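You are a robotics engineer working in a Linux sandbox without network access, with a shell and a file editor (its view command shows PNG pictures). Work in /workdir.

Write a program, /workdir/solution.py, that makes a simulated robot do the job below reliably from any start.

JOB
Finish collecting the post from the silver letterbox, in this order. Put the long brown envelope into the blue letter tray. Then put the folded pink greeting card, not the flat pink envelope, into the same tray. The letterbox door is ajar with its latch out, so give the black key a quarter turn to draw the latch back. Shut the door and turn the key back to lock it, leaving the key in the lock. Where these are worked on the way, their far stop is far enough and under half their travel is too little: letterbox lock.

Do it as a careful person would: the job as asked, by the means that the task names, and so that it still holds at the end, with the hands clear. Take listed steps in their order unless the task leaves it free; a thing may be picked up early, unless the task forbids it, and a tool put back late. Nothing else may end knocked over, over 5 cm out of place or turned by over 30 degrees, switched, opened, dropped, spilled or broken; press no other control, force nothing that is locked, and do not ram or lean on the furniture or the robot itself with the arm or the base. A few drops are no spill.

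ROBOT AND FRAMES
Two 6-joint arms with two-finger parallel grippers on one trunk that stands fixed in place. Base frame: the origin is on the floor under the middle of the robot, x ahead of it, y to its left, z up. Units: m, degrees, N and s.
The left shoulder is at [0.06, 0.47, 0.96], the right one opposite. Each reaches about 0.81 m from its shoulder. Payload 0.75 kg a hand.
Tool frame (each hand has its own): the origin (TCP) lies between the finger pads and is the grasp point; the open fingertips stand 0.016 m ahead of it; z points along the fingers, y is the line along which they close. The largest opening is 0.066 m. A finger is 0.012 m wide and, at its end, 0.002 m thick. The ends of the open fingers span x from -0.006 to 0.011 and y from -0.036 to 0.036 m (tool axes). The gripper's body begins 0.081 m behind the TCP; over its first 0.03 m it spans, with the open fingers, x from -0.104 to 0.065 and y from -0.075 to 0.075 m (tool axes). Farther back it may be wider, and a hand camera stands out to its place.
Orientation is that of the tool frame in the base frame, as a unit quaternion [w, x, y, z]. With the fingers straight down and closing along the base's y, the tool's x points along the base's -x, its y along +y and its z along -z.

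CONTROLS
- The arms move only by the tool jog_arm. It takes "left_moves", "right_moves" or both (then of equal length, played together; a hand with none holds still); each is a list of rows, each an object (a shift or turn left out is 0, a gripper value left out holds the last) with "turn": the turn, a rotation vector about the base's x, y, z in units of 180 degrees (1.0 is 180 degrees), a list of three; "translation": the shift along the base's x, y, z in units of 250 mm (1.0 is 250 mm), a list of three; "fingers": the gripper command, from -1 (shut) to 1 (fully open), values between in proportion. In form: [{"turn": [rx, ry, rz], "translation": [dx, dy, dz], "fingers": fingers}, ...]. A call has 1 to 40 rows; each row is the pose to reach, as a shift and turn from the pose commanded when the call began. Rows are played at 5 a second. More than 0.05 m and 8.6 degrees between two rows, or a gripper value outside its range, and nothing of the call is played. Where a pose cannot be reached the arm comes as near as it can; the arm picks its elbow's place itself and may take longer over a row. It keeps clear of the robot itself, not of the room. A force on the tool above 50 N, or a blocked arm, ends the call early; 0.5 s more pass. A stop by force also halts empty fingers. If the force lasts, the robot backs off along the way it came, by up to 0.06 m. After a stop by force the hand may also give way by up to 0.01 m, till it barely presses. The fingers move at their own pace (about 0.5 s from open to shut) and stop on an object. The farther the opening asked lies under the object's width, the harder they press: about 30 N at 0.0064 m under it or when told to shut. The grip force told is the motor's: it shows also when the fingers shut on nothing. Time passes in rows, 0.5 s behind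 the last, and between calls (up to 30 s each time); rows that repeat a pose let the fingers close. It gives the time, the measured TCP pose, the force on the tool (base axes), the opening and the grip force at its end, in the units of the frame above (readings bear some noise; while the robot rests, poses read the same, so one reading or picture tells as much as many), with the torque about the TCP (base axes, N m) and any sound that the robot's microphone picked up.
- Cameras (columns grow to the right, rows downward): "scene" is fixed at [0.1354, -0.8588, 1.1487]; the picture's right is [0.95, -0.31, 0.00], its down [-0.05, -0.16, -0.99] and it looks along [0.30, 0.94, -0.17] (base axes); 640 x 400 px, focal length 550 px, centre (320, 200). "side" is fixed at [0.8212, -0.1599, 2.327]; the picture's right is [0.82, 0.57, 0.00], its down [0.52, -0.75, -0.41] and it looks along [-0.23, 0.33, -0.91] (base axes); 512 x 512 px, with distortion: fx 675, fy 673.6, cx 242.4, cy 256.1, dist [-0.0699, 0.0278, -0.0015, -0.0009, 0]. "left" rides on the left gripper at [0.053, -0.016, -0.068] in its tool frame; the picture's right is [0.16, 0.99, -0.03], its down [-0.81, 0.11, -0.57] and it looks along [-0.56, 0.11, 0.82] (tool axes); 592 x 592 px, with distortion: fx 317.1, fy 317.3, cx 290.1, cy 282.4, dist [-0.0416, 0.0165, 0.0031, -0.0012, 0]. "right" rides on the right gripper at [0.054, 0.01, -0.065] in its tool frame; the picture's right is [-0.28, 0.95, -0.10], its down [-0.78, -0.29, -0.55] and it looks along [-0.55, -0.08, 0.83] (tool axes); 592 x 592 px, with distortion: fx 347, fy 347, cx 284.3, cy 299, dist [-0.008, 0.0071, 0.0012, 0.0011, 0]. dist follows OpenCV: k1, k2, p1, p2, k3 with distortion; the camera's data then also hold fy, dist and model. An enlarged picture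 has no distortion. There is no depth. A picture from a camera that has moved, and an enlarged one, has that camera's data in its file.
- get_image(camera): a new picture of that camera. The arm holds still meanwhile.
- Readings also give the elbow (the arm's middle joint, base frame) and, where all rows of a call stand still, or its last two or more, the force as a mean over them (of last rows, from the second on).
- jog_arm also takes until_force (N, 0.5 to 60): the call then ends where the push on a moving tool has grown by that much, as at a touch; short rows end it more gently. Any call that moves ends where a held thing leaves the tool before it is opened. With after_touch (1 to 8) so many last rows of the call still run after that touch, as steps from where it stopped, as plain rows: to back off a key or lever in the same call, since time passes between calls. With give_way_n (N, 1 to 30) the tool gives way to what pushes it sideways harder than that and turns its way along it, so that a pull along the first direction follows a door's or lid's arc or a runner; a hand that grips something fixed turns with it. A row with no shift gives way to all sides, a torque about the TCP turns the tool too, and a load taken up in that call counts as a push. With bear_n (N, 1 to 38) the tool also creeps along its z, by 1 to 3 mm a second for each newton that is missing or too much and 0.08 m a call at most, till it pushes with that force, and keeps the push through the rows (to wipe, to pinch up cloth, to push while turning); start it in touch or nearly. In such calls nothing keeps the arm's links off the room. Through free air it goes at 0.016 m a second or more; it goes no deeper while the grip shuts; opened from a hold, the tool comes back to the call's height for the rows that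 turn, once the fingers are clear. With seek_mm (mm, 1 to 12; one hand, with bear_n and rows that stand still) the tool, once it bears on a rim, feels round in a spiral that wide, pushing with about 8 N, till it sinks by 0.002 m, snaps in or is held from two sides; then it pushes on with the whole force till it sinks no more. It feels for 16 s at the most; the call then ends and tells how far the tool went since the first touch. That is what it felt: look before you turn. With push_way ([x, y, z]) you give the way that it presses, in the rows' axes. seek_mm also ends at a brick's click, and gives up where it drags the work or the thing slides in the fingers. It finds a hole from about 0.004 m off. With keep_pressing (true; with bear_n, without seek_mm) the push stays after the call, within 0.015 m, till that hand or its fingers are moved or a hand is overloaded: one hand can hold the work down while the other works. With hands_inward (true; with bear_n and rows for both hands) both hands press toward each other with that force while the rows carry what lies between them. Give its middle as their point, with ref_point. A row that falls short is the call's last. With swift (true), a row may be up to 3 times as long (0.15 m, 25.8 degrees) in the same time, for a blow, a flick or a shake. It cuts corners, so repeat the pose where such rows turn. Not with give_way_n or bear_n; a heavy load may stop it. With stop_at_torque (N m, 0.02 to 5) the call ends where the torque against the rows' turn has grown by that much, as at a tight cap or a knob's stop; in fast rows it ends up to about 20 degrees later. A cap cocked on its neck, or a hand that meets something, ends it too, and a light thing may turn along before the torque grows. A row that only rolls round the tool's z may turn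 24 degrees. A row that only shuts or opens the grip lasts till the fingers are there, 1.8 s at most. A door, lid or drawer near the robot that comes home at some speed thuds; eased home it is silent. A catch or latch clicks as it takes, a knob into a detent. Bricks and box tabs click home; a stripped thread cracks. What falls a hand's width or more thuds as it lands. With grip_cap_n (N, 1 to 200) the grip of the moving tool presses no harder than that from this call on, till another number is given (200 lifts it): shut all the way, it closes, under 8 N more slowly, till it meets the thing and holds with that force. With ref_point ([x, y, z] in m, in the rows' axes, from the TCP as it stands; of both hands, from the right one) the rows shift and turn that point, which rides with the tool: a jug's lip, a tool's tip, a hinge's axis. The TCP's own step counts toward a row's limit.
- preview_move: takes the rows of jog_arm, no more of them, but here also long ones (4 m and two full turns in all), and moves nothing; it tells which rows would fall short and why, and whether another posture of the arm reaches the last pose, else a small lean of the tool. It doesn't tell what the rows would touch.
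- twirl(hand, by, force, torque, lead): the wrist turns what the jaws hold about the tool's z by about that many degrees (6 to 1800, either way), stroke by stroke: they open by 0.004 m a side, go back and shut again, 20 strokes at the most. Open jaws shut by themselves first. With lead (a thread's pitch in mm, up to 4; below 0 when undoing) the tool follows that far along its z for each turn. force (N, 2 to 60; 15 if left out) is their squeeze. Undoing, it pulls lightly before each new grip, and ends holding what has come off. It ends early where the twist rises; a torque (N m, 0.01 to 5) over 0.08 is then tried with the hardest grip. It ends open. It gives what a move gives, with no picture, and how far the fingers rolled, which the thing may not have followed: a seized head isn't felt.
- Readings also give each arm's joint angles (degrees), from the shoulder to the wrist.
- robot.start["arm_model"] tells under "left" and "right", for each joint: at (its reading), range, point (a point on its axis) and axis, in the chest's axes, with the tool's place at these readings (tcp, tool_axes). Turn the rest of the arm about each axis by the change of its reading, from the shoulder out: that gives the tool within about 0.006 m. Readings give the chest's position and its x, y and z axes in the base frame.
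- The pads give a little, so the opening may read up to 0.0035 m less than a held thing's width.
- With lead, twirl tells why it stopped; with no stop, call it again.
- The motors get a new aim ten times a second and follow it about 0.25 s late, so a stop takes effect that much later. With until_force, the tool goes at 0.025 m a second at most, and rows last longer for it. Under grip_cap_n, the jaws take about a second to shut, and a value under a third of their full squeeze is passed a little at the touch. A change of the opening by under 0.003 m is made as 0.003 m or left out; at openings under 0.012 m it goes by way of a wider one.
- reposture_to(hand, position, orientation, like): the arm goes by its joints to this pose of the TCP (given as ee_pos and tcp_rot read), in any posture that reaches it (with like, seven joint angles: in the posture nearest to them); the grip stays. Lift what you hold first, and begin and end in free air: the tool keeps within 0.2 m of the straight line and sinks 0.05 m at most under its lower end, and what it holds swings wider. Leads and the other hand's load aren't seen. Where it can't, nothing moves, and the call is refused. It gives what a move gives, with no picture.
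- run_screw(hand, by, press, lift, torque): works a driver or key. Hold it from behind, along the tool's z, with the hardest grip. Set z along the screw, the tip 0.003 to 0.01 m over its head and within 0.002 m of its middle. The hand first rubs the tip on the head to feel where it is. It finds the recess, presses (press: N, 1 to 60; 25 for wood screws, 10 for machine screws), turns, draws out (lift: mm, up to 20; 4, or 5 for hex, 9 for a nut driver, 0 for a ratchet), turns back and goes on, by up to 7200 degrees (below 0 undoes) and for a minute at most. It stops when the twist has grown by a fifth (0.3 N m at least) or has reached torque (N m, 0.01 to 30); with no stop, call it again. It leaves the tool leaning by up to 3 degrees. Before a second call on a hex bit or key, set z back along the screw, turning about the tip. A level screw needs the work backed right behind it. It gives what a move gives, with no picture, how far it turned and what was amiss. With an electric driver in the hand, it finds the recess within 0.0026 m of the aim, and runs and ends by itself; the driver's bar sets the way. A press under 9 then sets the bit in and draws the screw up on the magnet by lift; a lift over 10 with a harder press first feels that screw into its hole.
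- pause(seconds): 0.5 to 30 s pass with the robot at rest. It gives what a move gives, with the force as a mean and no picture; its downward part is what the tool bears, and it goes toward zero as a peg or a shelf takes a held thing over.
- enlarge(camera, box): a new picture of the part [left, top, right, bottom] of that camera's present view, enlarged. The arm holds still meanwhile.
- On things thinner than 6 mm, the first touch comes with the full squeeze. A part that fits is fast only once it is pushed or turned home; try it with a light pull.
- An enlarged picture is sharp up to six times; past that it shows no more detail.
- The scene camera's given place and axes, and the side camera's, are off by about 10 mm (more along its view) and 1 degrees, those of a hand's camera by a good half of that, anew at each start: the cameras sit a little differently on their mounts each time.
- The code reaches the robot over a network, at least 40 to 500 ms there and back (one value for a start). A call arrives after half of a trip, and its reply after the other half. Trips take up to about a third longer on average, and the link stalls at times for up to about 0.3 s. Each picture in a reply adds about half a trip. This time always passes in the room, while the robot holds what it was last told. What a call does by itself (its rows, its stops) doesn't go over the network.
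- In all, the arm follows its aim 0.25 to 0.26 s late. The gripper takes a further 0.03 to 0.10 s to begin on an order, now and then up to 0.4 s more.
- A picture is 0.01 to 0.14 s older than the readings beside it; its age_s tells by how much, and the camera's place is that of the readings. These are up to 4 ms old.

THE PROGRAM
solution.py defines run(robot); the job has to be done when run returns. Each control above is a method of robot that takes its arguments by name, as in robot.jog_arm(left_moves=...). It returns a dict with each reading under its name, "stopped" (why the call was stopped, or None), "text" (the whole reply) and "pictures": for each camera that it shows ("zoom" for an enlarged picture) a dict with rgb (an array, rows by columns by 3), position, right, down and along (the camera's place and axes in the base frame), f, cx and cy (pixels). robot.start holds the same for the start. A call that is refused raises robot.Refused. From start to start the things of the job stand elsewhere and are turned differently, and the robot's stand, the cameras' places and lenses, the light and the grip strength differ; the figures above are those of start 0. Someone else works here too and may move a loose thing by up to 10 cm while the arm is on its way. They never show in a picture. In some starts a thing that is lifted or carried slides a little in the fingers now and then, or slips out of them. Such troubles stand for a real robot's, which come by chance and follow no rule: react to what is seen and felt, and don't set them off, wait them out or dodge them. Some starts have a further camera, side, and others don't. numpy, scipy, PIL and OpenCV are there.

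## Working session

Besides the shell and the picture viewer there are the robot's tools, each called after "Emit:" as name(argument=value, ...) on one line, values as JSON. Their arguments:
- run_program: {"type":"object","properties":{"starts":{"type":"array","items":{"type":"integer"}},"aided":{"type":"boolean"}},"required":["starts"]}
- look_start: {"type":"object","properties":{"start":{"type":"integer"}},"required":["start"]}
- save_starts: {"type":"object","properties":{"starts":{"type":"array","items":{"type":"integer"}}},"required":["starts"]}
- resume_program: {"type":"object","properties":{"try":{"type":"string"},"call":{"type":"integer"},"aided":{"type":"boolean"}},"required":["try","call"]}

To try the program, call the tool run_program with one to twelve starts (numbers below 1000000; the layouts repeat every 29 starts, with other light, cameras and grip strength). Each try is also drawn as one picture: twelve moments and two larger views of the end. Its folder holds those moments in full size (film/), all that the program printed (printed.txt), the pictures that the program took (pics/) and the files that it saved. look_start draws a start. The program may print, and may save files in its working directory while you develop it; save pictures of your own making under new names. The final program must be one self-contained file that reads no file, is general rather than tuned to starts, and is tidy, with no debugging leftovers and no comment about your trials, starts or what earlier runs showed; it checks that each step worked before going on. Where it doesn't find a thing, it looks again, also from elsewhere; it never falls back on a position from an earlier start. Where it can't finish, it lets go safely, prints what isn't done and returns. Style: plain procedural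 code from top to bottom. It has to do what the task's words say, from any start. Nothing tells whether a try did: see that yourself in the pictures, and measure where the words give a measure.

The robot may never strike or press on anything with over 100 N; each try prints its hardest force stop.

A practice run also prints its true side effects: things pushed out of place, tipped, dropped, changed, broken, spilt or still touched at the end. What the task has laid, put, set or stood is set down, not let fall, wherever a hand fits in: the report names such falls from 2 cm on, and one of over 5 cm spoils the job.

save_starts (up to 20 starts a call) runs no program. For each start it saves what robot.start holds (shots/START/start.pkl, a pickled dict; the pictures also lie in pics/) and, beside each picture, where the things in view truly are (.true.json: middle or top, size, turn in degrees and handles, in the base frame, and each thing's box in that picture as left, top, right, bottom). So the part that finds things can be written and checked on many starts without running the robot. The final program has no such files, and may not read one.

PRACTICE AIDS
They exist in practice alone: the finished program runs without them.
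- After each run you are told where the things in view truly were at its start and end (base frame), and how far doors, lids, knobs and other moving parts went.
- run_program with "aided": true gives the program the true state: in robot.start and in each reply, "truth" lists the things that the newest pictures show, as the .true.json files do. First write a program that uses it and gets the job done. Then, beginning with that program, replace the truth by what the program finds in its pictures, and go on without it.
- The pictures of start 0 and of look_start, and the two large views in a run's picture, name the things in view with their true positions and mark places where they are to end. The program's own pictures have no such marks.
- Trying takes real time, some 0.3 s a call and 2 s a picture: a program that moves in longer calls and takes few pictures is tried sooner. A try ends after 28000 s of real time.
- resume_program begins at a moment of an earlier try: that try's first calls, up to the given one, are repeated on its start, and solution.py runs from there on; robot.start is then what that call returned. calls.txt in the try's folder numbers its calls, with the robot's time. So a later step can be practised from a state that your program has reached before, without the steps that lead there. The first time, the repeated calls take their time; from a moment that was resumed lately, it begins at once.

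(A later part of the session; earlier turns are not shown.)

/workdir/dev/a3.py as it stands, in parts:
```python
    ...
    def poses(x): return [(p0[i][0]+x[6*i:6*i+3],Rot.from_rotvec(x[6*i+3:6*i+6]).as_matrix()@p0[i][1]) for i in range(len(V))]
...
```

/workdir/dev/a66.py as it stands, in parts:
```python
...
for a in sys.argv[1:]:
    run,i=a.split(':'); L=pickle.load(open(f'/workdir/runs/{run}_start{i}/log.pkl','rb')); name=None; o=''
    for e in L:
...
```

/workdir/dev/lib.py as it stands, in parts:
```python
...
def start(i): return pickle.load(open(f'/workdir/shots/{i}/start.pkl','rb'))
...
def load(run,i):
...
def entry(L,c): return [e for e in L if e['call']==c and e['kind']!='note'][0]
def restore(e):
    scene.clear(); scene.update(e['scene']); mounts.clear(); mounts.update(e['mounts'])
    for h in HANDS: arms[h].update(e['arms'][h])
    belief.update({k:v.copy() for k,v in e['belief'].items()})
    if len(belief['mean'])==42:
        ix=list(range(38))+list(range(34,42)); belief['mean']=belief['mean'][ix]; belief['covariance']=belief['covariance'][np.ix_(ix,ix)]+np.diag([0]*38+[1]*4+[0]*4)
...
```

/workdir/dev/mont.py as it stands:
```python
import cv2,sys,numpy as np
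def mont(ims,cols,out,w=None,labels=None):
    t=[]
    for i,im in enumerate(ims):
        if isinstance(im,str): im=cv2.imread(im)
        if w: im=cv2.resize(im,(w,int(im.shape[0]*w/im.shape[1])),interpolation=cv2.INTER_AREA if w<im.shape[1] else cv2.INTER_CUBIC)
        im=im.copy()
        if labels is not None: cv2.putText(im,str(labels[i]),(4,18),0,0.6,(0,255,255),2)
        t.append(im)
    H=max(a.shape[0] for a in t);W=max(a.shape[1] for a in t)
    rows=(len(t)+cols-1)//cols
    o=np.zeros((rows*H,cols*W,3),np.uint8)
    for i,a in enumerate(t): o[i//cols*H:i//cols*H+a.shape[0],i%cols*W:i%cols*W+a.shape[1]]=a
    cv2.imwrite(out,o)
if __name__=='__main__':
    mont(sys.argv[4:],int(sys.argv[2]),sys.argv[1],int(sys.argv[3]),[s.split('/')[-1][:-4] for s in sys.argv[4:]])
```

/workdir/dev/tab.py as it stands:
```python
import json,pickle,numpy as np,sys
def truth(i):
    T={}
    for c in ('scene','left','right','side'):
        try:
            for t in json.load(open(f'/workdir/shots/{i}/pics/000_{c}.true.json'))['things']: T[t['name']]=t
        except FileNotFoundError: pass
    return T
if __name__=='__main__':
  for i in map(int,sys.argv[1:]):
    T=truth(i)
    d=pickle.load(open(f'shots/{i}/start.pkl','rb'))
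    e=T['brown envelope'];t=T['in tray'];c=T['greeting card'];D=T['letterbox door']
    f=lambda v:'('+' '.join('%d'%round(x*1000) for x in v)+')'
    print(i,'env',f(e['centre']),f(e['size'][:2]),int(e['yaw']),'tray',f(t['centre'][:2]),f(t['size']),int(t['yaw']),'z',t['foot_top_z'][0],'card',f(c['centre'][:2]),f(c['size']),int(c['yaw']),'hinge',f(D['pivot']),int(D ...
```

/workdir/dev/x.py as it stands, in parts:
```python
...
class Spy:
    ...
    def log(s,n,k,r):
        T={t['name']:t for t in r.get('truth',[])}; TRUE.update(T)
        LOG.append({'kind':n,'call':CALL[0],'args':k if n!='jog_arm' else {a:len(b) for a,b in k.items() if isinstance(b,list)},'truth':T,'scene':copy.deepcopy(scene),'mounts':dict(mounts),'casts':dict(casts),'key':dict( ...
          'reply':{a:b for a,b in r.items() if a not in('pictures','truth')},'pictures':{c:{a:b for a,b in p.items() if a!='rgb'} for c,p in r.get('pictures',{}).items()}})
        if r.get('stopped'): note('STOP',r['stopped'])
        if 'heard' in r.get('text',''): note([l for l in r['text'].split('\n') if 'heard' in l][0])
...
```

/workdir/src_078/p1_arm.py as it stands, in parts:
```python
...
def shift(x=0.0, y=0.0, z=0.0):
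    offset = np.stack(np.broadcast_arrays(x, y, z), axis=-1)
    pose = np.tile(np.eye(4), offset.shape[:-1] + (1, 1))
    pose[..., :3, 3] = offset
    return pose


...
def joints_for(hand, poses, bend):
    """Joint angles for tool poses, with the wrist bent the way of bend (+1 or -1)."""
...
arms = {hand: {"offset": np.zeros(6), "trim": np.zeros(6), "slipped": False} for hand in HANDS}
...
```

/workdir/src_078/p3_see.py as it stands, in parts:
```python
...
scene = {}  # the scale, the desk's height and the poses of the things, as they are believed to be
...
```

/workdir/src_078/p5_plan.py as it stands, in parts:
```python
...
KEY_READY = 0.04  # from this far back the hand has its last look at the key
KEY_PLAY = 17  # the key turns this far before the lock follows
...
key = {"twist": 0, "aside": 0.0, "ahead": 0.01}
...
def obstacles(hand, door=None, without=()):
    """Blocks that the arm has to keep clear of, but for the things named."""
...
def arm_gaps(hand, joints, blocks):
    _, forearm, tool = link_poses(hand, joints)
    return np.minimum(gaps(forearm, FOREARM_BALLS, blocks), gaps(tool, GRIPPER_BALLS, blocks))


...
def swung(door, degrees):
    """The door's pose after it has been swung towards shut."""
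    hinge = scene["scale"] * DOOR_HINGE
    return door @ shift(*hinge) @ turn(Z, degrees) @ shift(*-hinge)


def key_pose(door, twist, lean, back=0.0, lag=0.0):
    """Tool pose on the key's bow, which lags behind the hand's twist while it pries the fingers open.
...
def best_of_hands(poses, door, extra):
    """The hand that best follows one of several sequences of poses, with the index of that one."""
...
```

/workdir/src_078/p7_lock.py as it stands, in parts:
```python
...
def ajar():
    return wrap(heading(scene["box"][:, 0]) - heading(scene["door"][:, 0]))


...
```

Emit:
run_program(starts=[6073], aided=true)

```text
start 6073: the program ran to its end; ended at 366 s after 170 calls; force stops 0; side effects: none; picture: runs/079_start6073/film.png
truly, at the start (base frame, m): brown envelope middle [0.62, 0.008, 0.933], turned -96.0 degrees; in tray middle [0.55, 0.315, 0.693], turned -94.0 degrees; greeting card middle [0.499, -0.248, 0.732], turned 95.0 degrees; letterbox lock middle [0.509, -0.059, 0.795], turned to 0.0 degrees (shut 0.0, open 90.0); letterbox door middle [0.535, -0.003, 0.79], turned to 25.0 degrees (shut 0.0, open 112.0); black key middle [0.5, -0.045, 0.795], turned -31.0 degrees
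truly, at the end (base frame, m): brown envelope middle [0.595, 0.314, 0.667], turned -4.0 degrees; in tray middle [0.55, 0.315, 0.693], turned -94.0 degrees; greeting card middle [0.562, 0.306, 0.694], turned 82.0 degrees; letterbox lock middle [0.584, -0.059, 0.795], turned to 0.0 degrees (shut 0.0, open 90.0); letterbox door middle [0.548, -0.009, 0.79], turned to 0.2 degrees (shut 0.0, open 112.0)
truly, parts that move: letterbox lock turns from 0 (shut) to 90 (open) degrees: 0 at the start, 0 to 85.5 on the way, 0 at the end; letterbox door turns from 0 (shut) to 112 (open) degrees: 25 at the start, -0 to 25 on the way, 0.2 at the end; letter scale tare button slides from 0 (shut) to 2 (open) mm: -0 at the start, -0 to -0 on the way, -0 at the end
```

```bash
cd /workdir && grep -E "^[0-9]+ (t-?[0-9]+ w|KEY|held|ASTRAY|BOX|stroke|door|push|STOP)" runs/079_start6073/notes.txt | cut -c1-120 | tr '\n' ';'; python3 dev/g.py 079; grep -n "def key_pose" -B12 -A62 src/p5_plan.py
```

```text
88 stroke left ((0, 0), (0, 0)) 145 0.9 ajar 25.0;91 door 0.89 [2, 1, -7, 0, 0, 0];91 BOX 25.5 5.3 L0.0 D25.0;91 stroke left ((0, 0), (0, 0)) 145 0.9 ajar 25.5;95 door 0.89 [3, 2, -2, 0, 0, 1];95 KEY 0 18 L0.0 D25.0;98 held 0.004 0.0;100 t52 w4.8 L24.8 D15.7;101 t72 w4.8 L44.9 D15.1;102 t92 w5.0 L64.6 D14.5;103 t112 w5.1 L83.1 D14.3;104 t122 w6.2 L85.5 D14.3;110 door 0.9 [0, 2, 0, 0, 1, -1];110 KEY 84 16 L85.5 D14.1;110 stroke right ((0, -10), (6, 6)) -37 9.1 ajar 15.0;114 door 0.91 [-4, 2, -4, 1, 0, 0];114 BOX 14.5 5.8 L85.5 D14.1;114 stroke right ((0, -10), (6, 6)) -37 9.2 ajar 14.5;114 push right 0.6 21;118 stroke right ((0, 0), (3, 3)) -37 2.5 ajar 0.0;121 door 0.91 [1, 2, -3, 1, 0, 0];121 BOX 0.5 23.7 L85.5 D0.0;121 stroke right ((0, 0), (3, 3)) -17 3.1 ajar 0.5;125 door 0.92 [-1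, 2, 2, 0, 1, 0];125 KEY 84 14 L85.5 D0.0;129 held 0.0042 0.0;131 t32 w4.6 L58.6 D0.0;132 t12 w4.6 L39.4 D0.0;133 t-8 w5.4 L23.4 D-0.0 T1;134 t-17 w6.4 L19.1 D0.0 T2;144 door 0.15 [19, 74, 16, 2, 3, 2];144 door 0.9 [4, 5, 0, 0, 0, 32];144 KEY 0 8 L18.9 D0.2;144 stroke right ((0, 0), (0, 0)) -37 0.1 ajar 0.2;147 door 0.9 [2, 1, -1, 0, 0, 0];147 BOX 0.0 19.8 L18.9 D0.2;147 stroke right ((0, 0), (0, 0)) -37 0.1 ajar 0.0;151 door 0.89 [-1, 0, 0, 0, 0, 1];151 KEY 18 12 L18.9 D0.2;154 held 0.004 0.0;156 t-32 w5.4 L-0.0 D0.2 T1;166 door 0.9 [4, 0, 0, 0, 0, 1];166 KEY 0 12 L0.0 D0.2;166 stroke right ((0, 0), (0, 0)) -37 0.1 ajar 0.1;169 door 0.9 [1, 1, -2, 0, 0, 0];169 BOX 0.5 10.2 L0.0 D0.2;6073/12  16El 39Cr 64Cl 98K 114P 129Kd 144KEY 0 8 L18.9 D0.2 154K | box 38mm +34 -2,0 t2
287-        best = min(plans, key=lambda plan: plan["cost"])
288-        if best["cost"] < RELAY_COST + 1:
289-            break
290-    return best
291-
292-
293-def swung(door, degrees):
294-    """The door's pose after it has been swung towards shut."""
295-    hinge = scene["scale"] * DOOR_HINGE
296-    return door @ shift(*hinge) @ turn(Z, degrees) @ shift(*-hinge)
297-
298-
299:def key_pose(door, twist, lean, back=0.0, lag=0.0):
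300-    """Tool pose on the key's bow, which lags behind the hand's twist while it pries the fingers open.
301-
302-    lean is along the bow and across it, each with the bow level and upright.
303-    """
304-    along, across = (np.interp(twist - lag, (0, 90), ends) for ends in lean)
305-    bow = door @ shift(*scene["scale"] * KEY_BOW) @ turn(X, twist - lag)
306-    return bow @ pointing(along, across, lag - 90) @ shift(key["aside"], 0, -key["ahead"] - back)
307-
308-
309-def best_of_hands(poses, door, extra):
310-    """The hand that best follows one of several sequences of poses, with the index of that one."""
311-    plans = []
312-    for hand in HANDS:
313-        costs, joints = rate(hand, np.array(poses), obstacles(hand, door), np.array(extra))
314-        plans.append({"cost": costs.min(), "hand": hand, "index": costs.argmin(), "joints": joints[costs.argmin()]})
315-    return min(plans, key=lambda plan: plan["cost"])
316-
317-
318-def plan_stroke(door, swing, twist, goal):
319-    """The best way to take the key as it stands, swing the door by it and turn it to or towards a goal."""
320-    options, poses, extra, stiff = [], [], [], 1 + key.get("pry", 0) / 40
321-    for along, pivot, across, short in itertools.product(
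322-            (0, -6, 6, -12, 12, -20, 20), (0, -10, 10),
323-            ((0, 0), (3, 0), (3, 3), (3, -3), (6, 6)), (0, 20, 45, 60, 75)):
324-        lean, reach = ((along, along + pivot), across), goal - np.sign(goal - twist) * short
325-        if not short or abs(reach - twist) > KEY_PLAY + key.get("pry", 0) + 20:
326-            options.append({"lean": lean, "reach": reach})
327-            ready = key_pose(door, twist, lean, KEY_READY)
328-            poses.append([shift(z=0.05) @ ready, ready]
329-                         + [key_pose(swung(door, swing), each, lean) for each in np.linspace(twist, reach, 5)])
330-            flaws = stiff * along / 20, pivot / 7, across[0] / 3, across[1] / 4, stiff * short / 33
331-            extra.append(np.sum(np.square(flaws)))
332-    plan = best_of_hands(poses, swung(door, swing), extra)
333-    return dict(plan, swing=swing, **options[plan["index"]])
334-
335-
336-def plan_push(door, swing):
337-    """The best way to swing the door by pushing it with the fingertips."""
338-    yaw, pitch, roll = combinations((-30, 0, 30), (10, 25, 40, 55), (-90, 0, 90, 180))
339-    grips = shift(*scene["scale"] * PUSH_SPOT) @ pinch(yaw, pitch, roll)
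340-    way = np.array([door @ shift(-0.05, 0, 0.03), door @ shift(-0.03), swung(door, swing)])
341-    plan = best_of_hands(way @ grips[:, None], swung(door, swing), (yaw**2 + pitch**2) / 2000)
342-    return dict(plan, swing=swing, grip=grips[plan["index"]])
```

```bash
cd /workdir; cat > dev/a69.py <<'EOF'
# door turn per stroke beyond what was planned, by lean
import glob,re,sys,collections,numpy as np
S=[]
for f in sorted(glob.glob('/workdir/runs/0*_start*/notes.txt')):
    d=f.split('/')[-2]; run,i=d[:3],int(d.split('start')[-1])
    if run<sys.argv[1] or run in('065','068'): continue
    cur=None
    for l in open(f):
        m=re.match(r'(\d+) stroke (\w+) (\(.*\)) (-?\d+) ([\d.]+) ajar (\S+)',l)
        if m: plan=m
        m=re.match(r'\d+ KEY (-?\d+)',l)
        if m: k=int(m[1])
        if re.match(r'\d+ held',l): cur=dict(run=run,i=i,lean=eval(plan[3]),reach=int(plan[4]),cost=float(plan[5]),k=k,w=0,call=l.split()[0])
        m=re.match(r'\d+ t-?\d+ w([\d.]+)',l)
        if m and cur: cur['w']=max(cur['w'],float(m[1]))
        m=re.match(r'\d+ door ([\d.]+) (\[.*\])',l)
        if m and cur and float(m[1])>.63: cur['yaw']=eval(m[2])[5]; S.append(cur); cur=None
G=collections.defaultdict(list)
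for s in S: G[(s['reach']<s['k'],s['lean'][1])].append(s)
for k,g in sorted(G.items()):
    y=[s['yaw'] for s in g]
    print('lock' if k[0] else 'open',k[1],len(g),np.percentile(y,[0,10,50,90,100]).round().tolist(),[(s['i']%29,s['yaw']) for s in g] if len(g)<25 else '')
for s in S:
    if abs(s['yaw'])>=7: print(s['run'],s['i'],s['i']%29,s['call'],s['lean'],s['k'],s['reach'],s['w'],s['yaw'])
EOF
python3 dev/a69.py 047; sed -n '/^def strain/,/^def route/p' src/p5_plan.py | head -48
```

```text
open (0, 0) 171 [-3.0, -1.0, 0.0, 1.0, 8.0] 
open (3, 0) 3 [0.0, 0.0, 0.0, 0.0, 0.0] [(5, 0), (5, 0), (6, 0)]
open (3, 3) 3 [2.0, 2.0, 3.0, 3.0, 3.0] [(4, 2), (15, 3), (28, 3)]
lock (0, 0) 165 [-5.0, 0.0, 2.0, 3.0, 8.0] 
lock (3, -3) 7 [0.0, 2.0, 3.0, 4.0, 5.0] [(4, 3), (4, 0), (7, 3), (7, 3), (7, 3), (7, 3), (7, 5)]
lock (3, 0) 15 [-17.0, -1.0, 2.0, 13.0, 21.0] [(4, 3), (5, -17), (5, 16), (6, 2), (6, 1), (19, 8), (7, -1), (19, 8), (7, 1), (7, 0), (5, 21), (7, 1), (19, 4), (5, 4), (7, 1)]
lock (3, 3) 10 [1.0, 2.0, 6.0, 14.0, 32.0] [(4, 1), (4, 5), (5, 6), (19, 6), (12, 6), (19, 5), (5, 6), (12, 12), (19, 2), (12, 32)]
lock (6, 6) 2 [10.0, 11.0, 16.0, 22.0, 23.0] [(5, 10), (5, 23)]
047 295 5 107 ((0, -10), (3, 0)) 93 -23 0 -17
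047 295 5 125 ((-12, -12), (0, 0)) 84 2 9.0 7
047 295 5 144 ((-20, -30), (3, 0)) 45 2 7.5 16
047 295 5 167 ((6, 6), (6, 6)) 42 -43 8.1 10
047 295 5 240 ((6, -4), (6, 6)) 90 -43 2.7 23
047 296 6 135 ((-12, -12), (0, 0)) 90 -31 5.5 8
047 296 6 184 ((-20, -20), (0, 0)) 87 -11 5.5 8
051 5007 19 86 ((0, -10), (3, 0)) 90 -28 4.7 8
059 5050 4 113 ((-20, -20), (0, 0)) 90 -12 4.7 8
060 5065 19 91 ((0, -10), (3, 0)) 90 -32 5.0 8
061 5058 12 132 ((0, 0), (3, 3)) 90 -16 4.8 12
063 6008 5 105 ((0, -10), (3, 0)) 90 -23 7.4 21
077 6060 28 110 ((12, 12), (0, 0)) 3 125 9.1 8
079 6073 12 129 ((0, 0), (3, 3)) 84 -17 6.4 32
def strain(margin, comfortable):
    """A cost that is nil for a comfortable margin and rises steeply once none is left."""
    lack = np.maximum(0, 1 - margin / comfortable)
    return lack**2 + IMPOSSIBLE * lack * (lack > 1)


def rate(hand, poses, blocks, extra=0.0):
    """Costs and joint angles for sequences of tool poses; lack of room in or around the arm costs."""
    joints = np.array([joints_for(hand, poses, bend) for bend in (1, -1)])
    readings = joints - arms[hand]["offset"]
    margins = np.minimum(readings - JOINT_LOW, JOINT_HIGH - readings).min(axis=2)
    jumps = np.abs(np.diff(joints, axis=2)).max(axis=(2, 3), initial=0)
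    costs = extra + strain(margins, JOINT_COMFORT).sum(axis=2) + strain(110 - jumps, 60)
    costs += strain(np.abs(joints[..., 4]).min(axis=2) - 8, 22)  # a straight wrist can't be steered
    costs += IMPOSSIBLE * (joints[..., 2].min(axis=2) < JOINT_LOW[2])  # beyond reach, whatever the offset
    able = joints[costs < IMPOSSIBLE]
    back_of_desk = [block(scene["box"], (0.03, -1, -1), (1, 1, 0.07))]
    room = arm_gaps(hand, able, blocks).min(axis=1)
    costs[costs < IMPOSSIBLE] += (3 * strain(room, 0.05) + 6 * strain(room, 0.018)
                                  + np.clip(0.5 - arm_gaps(hand, able, back_of_desk).min(axis=1) / 0.12, 0, 1))
    return costs.min(axis=0), joints[costs.argmin(axis=0), range(len(poses))]


def route(hand, goal, load, without):
```

```bash
cd /workdir; cat > dev/a70.py <<'EOF'
# alternatives to an across lean in the logged states
from lib import *
import re,itertools
from multiprocessing import Pool
def table(a):
    run,i,c=a; L=pickle.load(open(f'/workdir/runs/{run}_start{i}/log.pkl','rb')); e=entry(L,c+1); restore(e); key.clear(); key.update(e['key']); key.setdefault('ahead',0.01)
    door=scene['door']; swing=max(0,ajar()+1.2); twist=key['twist']; goal=-(KEY_PLAY+key.get('pry',28)+10); o='%d/%d D%.0f k%d g%.0f'%(i,i%29,ajar(),twist,goal)
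    for name,A,P in(('old',((0,0),(3,0),(3,3),(3,-3),(6,6)),(0,-10,10)),('none',((0,0),),(0,-10,10)),('upr',((0,3),(0,-3)),(0,-10,10))):
        opts=[];poses=[];extra=[];stiff=1+key.get('pry',0)/40
        for along,pivot,across,short in itertools.product((0,-6,6,-12,12,-20,20),P,A,(0,20,45,60,75)):
            lean,reach=((along,along+pivot),across),goal+short
            if not short or abs(reach-twist)>KEY_PLAY+key.get('pry',0)+20:
                ready=key_pose(door,twist,lean,KEY_READY); opts.append((*lean[0],*lean[1],short))
                poses.append([shift(z=0.05)@ready,ready]+[key_pose(swung(door,swing),t,lean) for t in np.linspace(twist,reach,5)])
                extra.append(np.sum(np.square((stiff*along/20,pivot/7,across[0]/3,across[1]/4,stiff*short/33))))
        p=best_of_hands(poses,swung(door,swing),extra); q=p['joints']; g=arm_gaps(p['hand'],q[None],obstacles(p['hand'],swung(door,swing)))[0]
        o+=' |%s %s %s %.1f gap%.0f@%d'%(name,p['hand'][0],str(opts[p['index']]).replace(' ',''),p['cost'],1000*g.min(),g.argmin())
        if name=='none': o+=' q'+str(q[-1].round().astype(int).tolist()).replace(' ','')
    return o
J=[]
for f in sorted(glob.glob('/workdir/runs/0[67]*_start*/notes.txt')):
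    d=f.split('/')[-2]
    if d[:3] in('065','068') or d[:3]<'061': continue
    for l in open(f):
        m=re.match(r'(\d+) stroke (\w+) (\(.*\)) (-?\d+)',l); plan=m or globals().get('plan')
        if ' held' in l[:9] and eval(plan[3])[1][0] and int(plan[4])<45: J.append((d[:3],int(d.split('start')[-1]),int(plan[1])))
print('\n'.join(Pool(4).map(table,sorted(J,key=lambda j:j[1]%29))))
EOF
python3 dev/a70.py; grep -n "JOINT_COMFORT\s*=\|PUSH_COST.*=" src/*.py
```

```text
6008/5 D14 k90 g-43 |old r (0,-10,3,0,20) 4.7 gap52@2 |none r (0,-10,0,0,20) 111.8 gap52@2 q[54,69,60,-118,60,25] |upr r (6,-4,0,3,0) 103.9 gap52@2
6066/5 D14 k90 g-27 |old r (0,-10,3,0,0) 4.0 gap52@2 |none r (0,-10,0,0,75) 109.7 gap52@2 q[54,69,57,-110,59,89] |upr r (6,-4,0,3,0) 3.7 gap52@2
5053/7 D15 k87 g-27 |old l (-20,-20,3,-3,20) 3.9 gap47@6 |none l (-20,-30,0,0,45) 6.0 gap34@2 q[-54,65,71,-54,-52,-39] |upr l (-20,-20,0,-3,45) 4.3 gap47@2
5053/7 D0 k6 g-27 |old r (20,20,3,0,0) 2.8 gap49@3 |none l (-20,-20,0,0,75) 7.1 gap49@6 q[-56,65,64,-78,-52,8] |upr l (-20,-20,0,3,75) 7.7 gap48@6
5053/7 D15 k87 g-27 |old l (-20,-20,3,-3,20) 3.8 gap47@6 |none l (-12,-22,0,0,45) 5.2 gap47@2 q[-56,68,65,-63,-59,-32] |upr l (-20,-20,0,-3,45) 4.1 gap47@2
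5053/7 D0 k6 g-27 |old r (12,12,3,0,0) 2.3 gap52@3 |none r (20,20,0,0,0) 104.3 gap46@1 q[49,63,73,30,-41,-136] |upr r (20,20,0,3,0) 103.8 gap46@1
6010/7 D14 k87 g-27 |old l (-20,-20,3,-3,20) 3.8 gap47@6 |none l (-12,-22,0,0,45) 5.2 gap47@2 q[-56,69,65,-63,-58,-32] |upr l (-20,-20,0,-3,45) 4.1 gap47@2
6010/7 D2 k6 g-27 |old r (12,12,3,0,0) 2.3 gap52@3 |none r (20,20,0,0,0) 103.8 gap45@1 q[48,63,73,28,-40,-134] |upr r (20,20,0,3,0) 103.3 gap46@1
6068/7 D16 k87 g-27 |old l (-20,-20,3,-3,20) 3.8 gap47@6 |none l (-20,-30,0,0,45) 5.8 gap34@2 q[-53,65,72,-53,-53,-40] |upr l (-20,-20,0,-3,45) 4.2 gap47@2
6068/7 D0 k9 g-27 |old r (20,20,3,0,0) 2.9 gap49@3 |none r (20,20,0,0,0) 113.0 gap44@1 q[48,63,73,26,-40,-133] |upr r (20,20,0,3,0) 111.9 gap44@1
5058/12 D0 k90 g-36 |old r (0,0,3,3,20) 3.0 gap52@2 |none r (0,0,0,0,0) 106.1 gap50@4 q[57,69,66,-110,71,13] |upr r (6,-4,0,3,0) 3.6 gap49@4
6073/12 D0 k84 g-37 |old r (0,0,3,3,20) 3.1 gap52@2 |none r (0,0,0,0,0) 106.4 gap49@6 q[58,69,66,-110,72,11] |upr r (6,-4,0,3,0) 3.6 gap48@4
6022/19 D0 k87 g-27 |old r (0,0,3,3,0) 2.4 gap52@2 |none r (6,-4,0,0,0) 3.1 gap54@2 q[53,65,68,-125,55,27] |upr r (0,0,0,3,45) 3.4 gap52@2
6051/19 D15 k87 g-30 |old r (0,-10,3,0,0) 4.0 gap52@2 |none r (0,-10,0,0,20) 109.2 gap52@2 q[54,69,61,-119,60,38] |upr r (0,-10,0,3,60) 7.3 gap51@2
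src/p5_plan.py:14:JOINT_COMFORT = np.array([15, 12, 28, 25, 18, 20])
src/p5_plan.py:15:RELAY_COST, PUSH_COST, IMPOSSIBLE = 3.0, 1.5, 100.0
```

```bash
cd /workdir; python3 - <<'EOF'
import pickle,glob,numpy as np
s=pickle.load(open('shots/0/start.pkl','rb'))
m=s['arm_model']['right']
print([j['range'] for j in (m['joints'] if 'joints' in m else [])] or m)
R=[]
for f in sorted(glob.glob('runs/0[4-7]*_start*/log.pkl')):
    d=f.split('/')[1]
    if d[:3]<'047' or int(d.split('start')[-1])%29 not in(4,5,7,12,19,8,9,13): continue
    for e in pickle.load(open(f,'rb')):
        if e['kind']=='note': continue
        for h in('left','right'):
            a=e['arms'][h]
            if 'aim' in a and e['kind']=='jog_arm' and h+'_moves' in e['args'] and (a['aim'][1]>66 or a['read'][1]>68): R.append((round(a['aim'][1],1),round(a['read'][1],1),d[:3]+':'+d[9:],e['call']-1))
        t=e['reply'].get('text','')
        if 'out of reach' in t and max(e['reply'].get(h+'_joint angles',[0,0])[1] for h in('left','right'))>64: print(d,e['call'],[l[-130:] for l in t.split('\n') if 'out of reach' in l],e['reply']['right_joint angles'][1],e['reply']['left_joint angles'][1])
R.sort(); print(len(R),[tuple(map(str,r)) for r in R[-10:]]); print(max(r[1] for r in R))
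EOF
```

```text
{'at': [0.05, -3.9, 0.0, 99.15, 0.09, 85.36, 0.13], 'range': [[-175.0, 175.0], [-104.0, 70.0], [0.0, 0.0], [2.0, 178.0], [-175.0, 175.0], [-105.0, 126.0], [-175.0, 175.0]], 'point': [[0.06, -0.47, -0.048], [0.06, -0.47, 0.0], [0.06, -0.47, 0.0], [0.099, -0.47, 0.3034], [0.2982, -0.4698, 0.2851], [0.3978, -0.4697, 0.2759], [0.3966, -0.4696, 0.1712]], 'axis': [[0.0, 0.0, 1.0], [-0.0009, 1.0, 0.0], [0.0, 0.0, 0.0], [-0.0009, 1.0, 0.0], [0.9958, 0.0009, -0.0914], [-0.0007, 1.0, 0.0015], [-0.0106, 0.0015, -0.9999]], 'slides': [False, False, False, False, False, False, False], 'tcp': [0.3957, -0.4694, 0.0762], 'tool_axes': [[-0.9999, 0.0023, 0.0098], [0.0023, 1.0, 0.0015], [-0.0098, 0.0015, -1.0]]}
525 [('69.1', '69.0', '077:6066', '133'), ('69.1', '69.2', '051:5007', '95'), ('69.1', '69.2', '075:6051', '99'), ('69.1', '69.2', '075:6051', '112'), ('69.1', '69.3', '051:5007', '82'), ('69.1', '69.3', '075:6051', '100'), ('69.1', '69.4', '075:6051', '113'), ('69.2', '69.3', '077:6066', '142'), ('69.2', '69.4', '077:6066', '134'), ('69.2', '69.7', '075:6051', '104')]
69.8
```

```bash
cd /workdir && cat > dev/a71.py <<'EOF'
# shoulder reading needed with the bow level and the door shut
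from lib import *
import re
for f in sorted(glob.glob('/workdir/runs/0[5-7]*_start*/notes.txt'),key=lambda f:int(f.split('/')[-2].split('start')[-1])%29):
    d=f.split('/')[-2]; i=int(d.split('start')[-1])
    if d[:3] in('065','068') or d[:3]<'056' or i%29 not in(4,5,7,12,19,8,15): continue
    S=re.findall(r'(\d+) stroke (\w+) (\(.*\)) (-\d+|\d|[123]\d) ',open(f).read())
    if not S: continue
    L=pickle.load(open(f.replace('notes.txt','log.pkl'),'rb')); e=entry(L,int(S[1][0])+1); restore(e); key.update(e['key'])
    door=swung(scene['door'],ajar()+1.2); o='%d/%d'%(i,i%29)
    for h,s in(('right',1),('left',-1)):
        o+=' %s off%.1f '%(h[0],arms[h]['offset'][1])+' '.join('%.1f'%(joints_for(h,key_pose(door,0,((s*a,s*a),(c,c))),1)-arms[h]['offset'])[1] for a,c in((0,0),(0,3),(6,0),(20,0)))
    print(o)
EOF
python3 dev/a71.py
```

```text
5050/4 r off-0.1 69.1 67.5 65.7 60.5 l off0.2 78.3 76.4 72.3 64.9
6007/4 r off-0.0 68.2 66.6 65.1 60.4 l off0.5 81.5 79.3 74.0 65.6
5021/4 r off-0.1 69.1 67.5 65.8 60.9 l off0.2 82.1 79.9 74.6 66.3
6065/4 r off-0.1 67.5 65.9 64.5 60.0 l off0.1 83.0 80.6 74.8 66.1
6066/5 r off-0.1 69.3 67.7 66.6 62.5 l off0.5 86.5 85.5 86.9 72.5
5051/5 r off-0.2 68.9 67.2 66.2 62.2 l off0.3 86.6 85.6 85.5 72.0
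5022/5 r off-0.3 69.0 67.4 66.3 62.3 l off0.1 86.6 85.6 87.0 72.7
6008/5 r off-0.2 69.3 67.7 66.5 62.5 l off0.4 86.6 85.6 82.6 71.0
5053/7 r off-0.6 76.4 74.5 73.1 68.5 l off-0.4 82.2 80.0 76.7 69.4
5024/7 r off-0.4 76.7 74.8 73.2 68.4 l off-0.4 81.1 79.0 76.0 69.0
6010/7 r off-0.4 76.9 75.0 73.5 68.7 l off-0.3 80.6 78.6 75.6 68.6
6068/7 r off-0.4 77.6 75.7 74.2 69.3 l off-0.1 81.1 79.0 75.9 68.9
5053/7 r off-0.4 76.5 74.6 73.1 68.5 l off-0.2 80.5 78.5 75.5 68.4
6069/8 r off-0.1 64.8 63.2 62.6 59.1 l off-0.0 87.2 86.2 87.6 74.8
5025/8 r off0.0 65.9 64.2 63.4 59.7 l off0.2 87.2 86.2 86.7 73.1
5054/8 r off0.1 64.8 63.1 62.5 59.0 l off0.5 86.8 85.9 87.2 74.1
6011/8 r off-0.1 64.9 63.3 62.7 59.2 l off-0.0 87.3 86.3 87.7 75.2
6073/12 r off-0.6 69.3 67.6 66.5 62.0 l off-0.3 85.0 82.6 78.7 71.4
5058/12 r off-0.7 69.1 67.4 66.4 61.9 l off0.1 86.0 83.3 78.9 71.3
5058/12 r off-0.5 69.6 67.9 66.8 62.2 l off-0.2 85.7 83.2 79.0 71.6
5029/12 r off-0.6 68.8 67.1 66.1 61.8 l off-0.3 87.6 84.8 79.9 72.1
6015/12 r off-0.3 68.1 66.4 65.5 61.3 l off-0.2 86.9 84.2 79.5 71.6
5032/15 r off-0.2 64.5 62.8 62.5 59.4 l off0.6 88.0 87.1 88.5 80.9
5061/15 r off-0.0 64.8 63.0 62.8 59.7 l off0.9 87.9 86.9 88.3 82.9
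5032/15 r off-0.1 64.4 62.7 62.4 59.3 l off0.6 88.0 87.1 88.5 81.4
6018/15 r off-0.2 65.1 63.4 63.1 59.8 l off0.7 88.1 87.1 88.5 83.0
5065/19 r off-0.3 69.1 67.4 66.4 62.4 l off-0.3 87.4 86.4 79.7 69.8
6022/19 r off-0.3 69.0 67.3 66.3 62.4 l off-0.3 87.5 86.5 81.8 71.0
6051/19 r off-0.4 69.1 67.4 66.4 62.4 l off-0.4 87.4 86.3 80.7 70.3
5036/19 r off-0.5 70.2 68.6 67.3 63.0 l off-0.3 87.5 85.8 78.6 69.4
```

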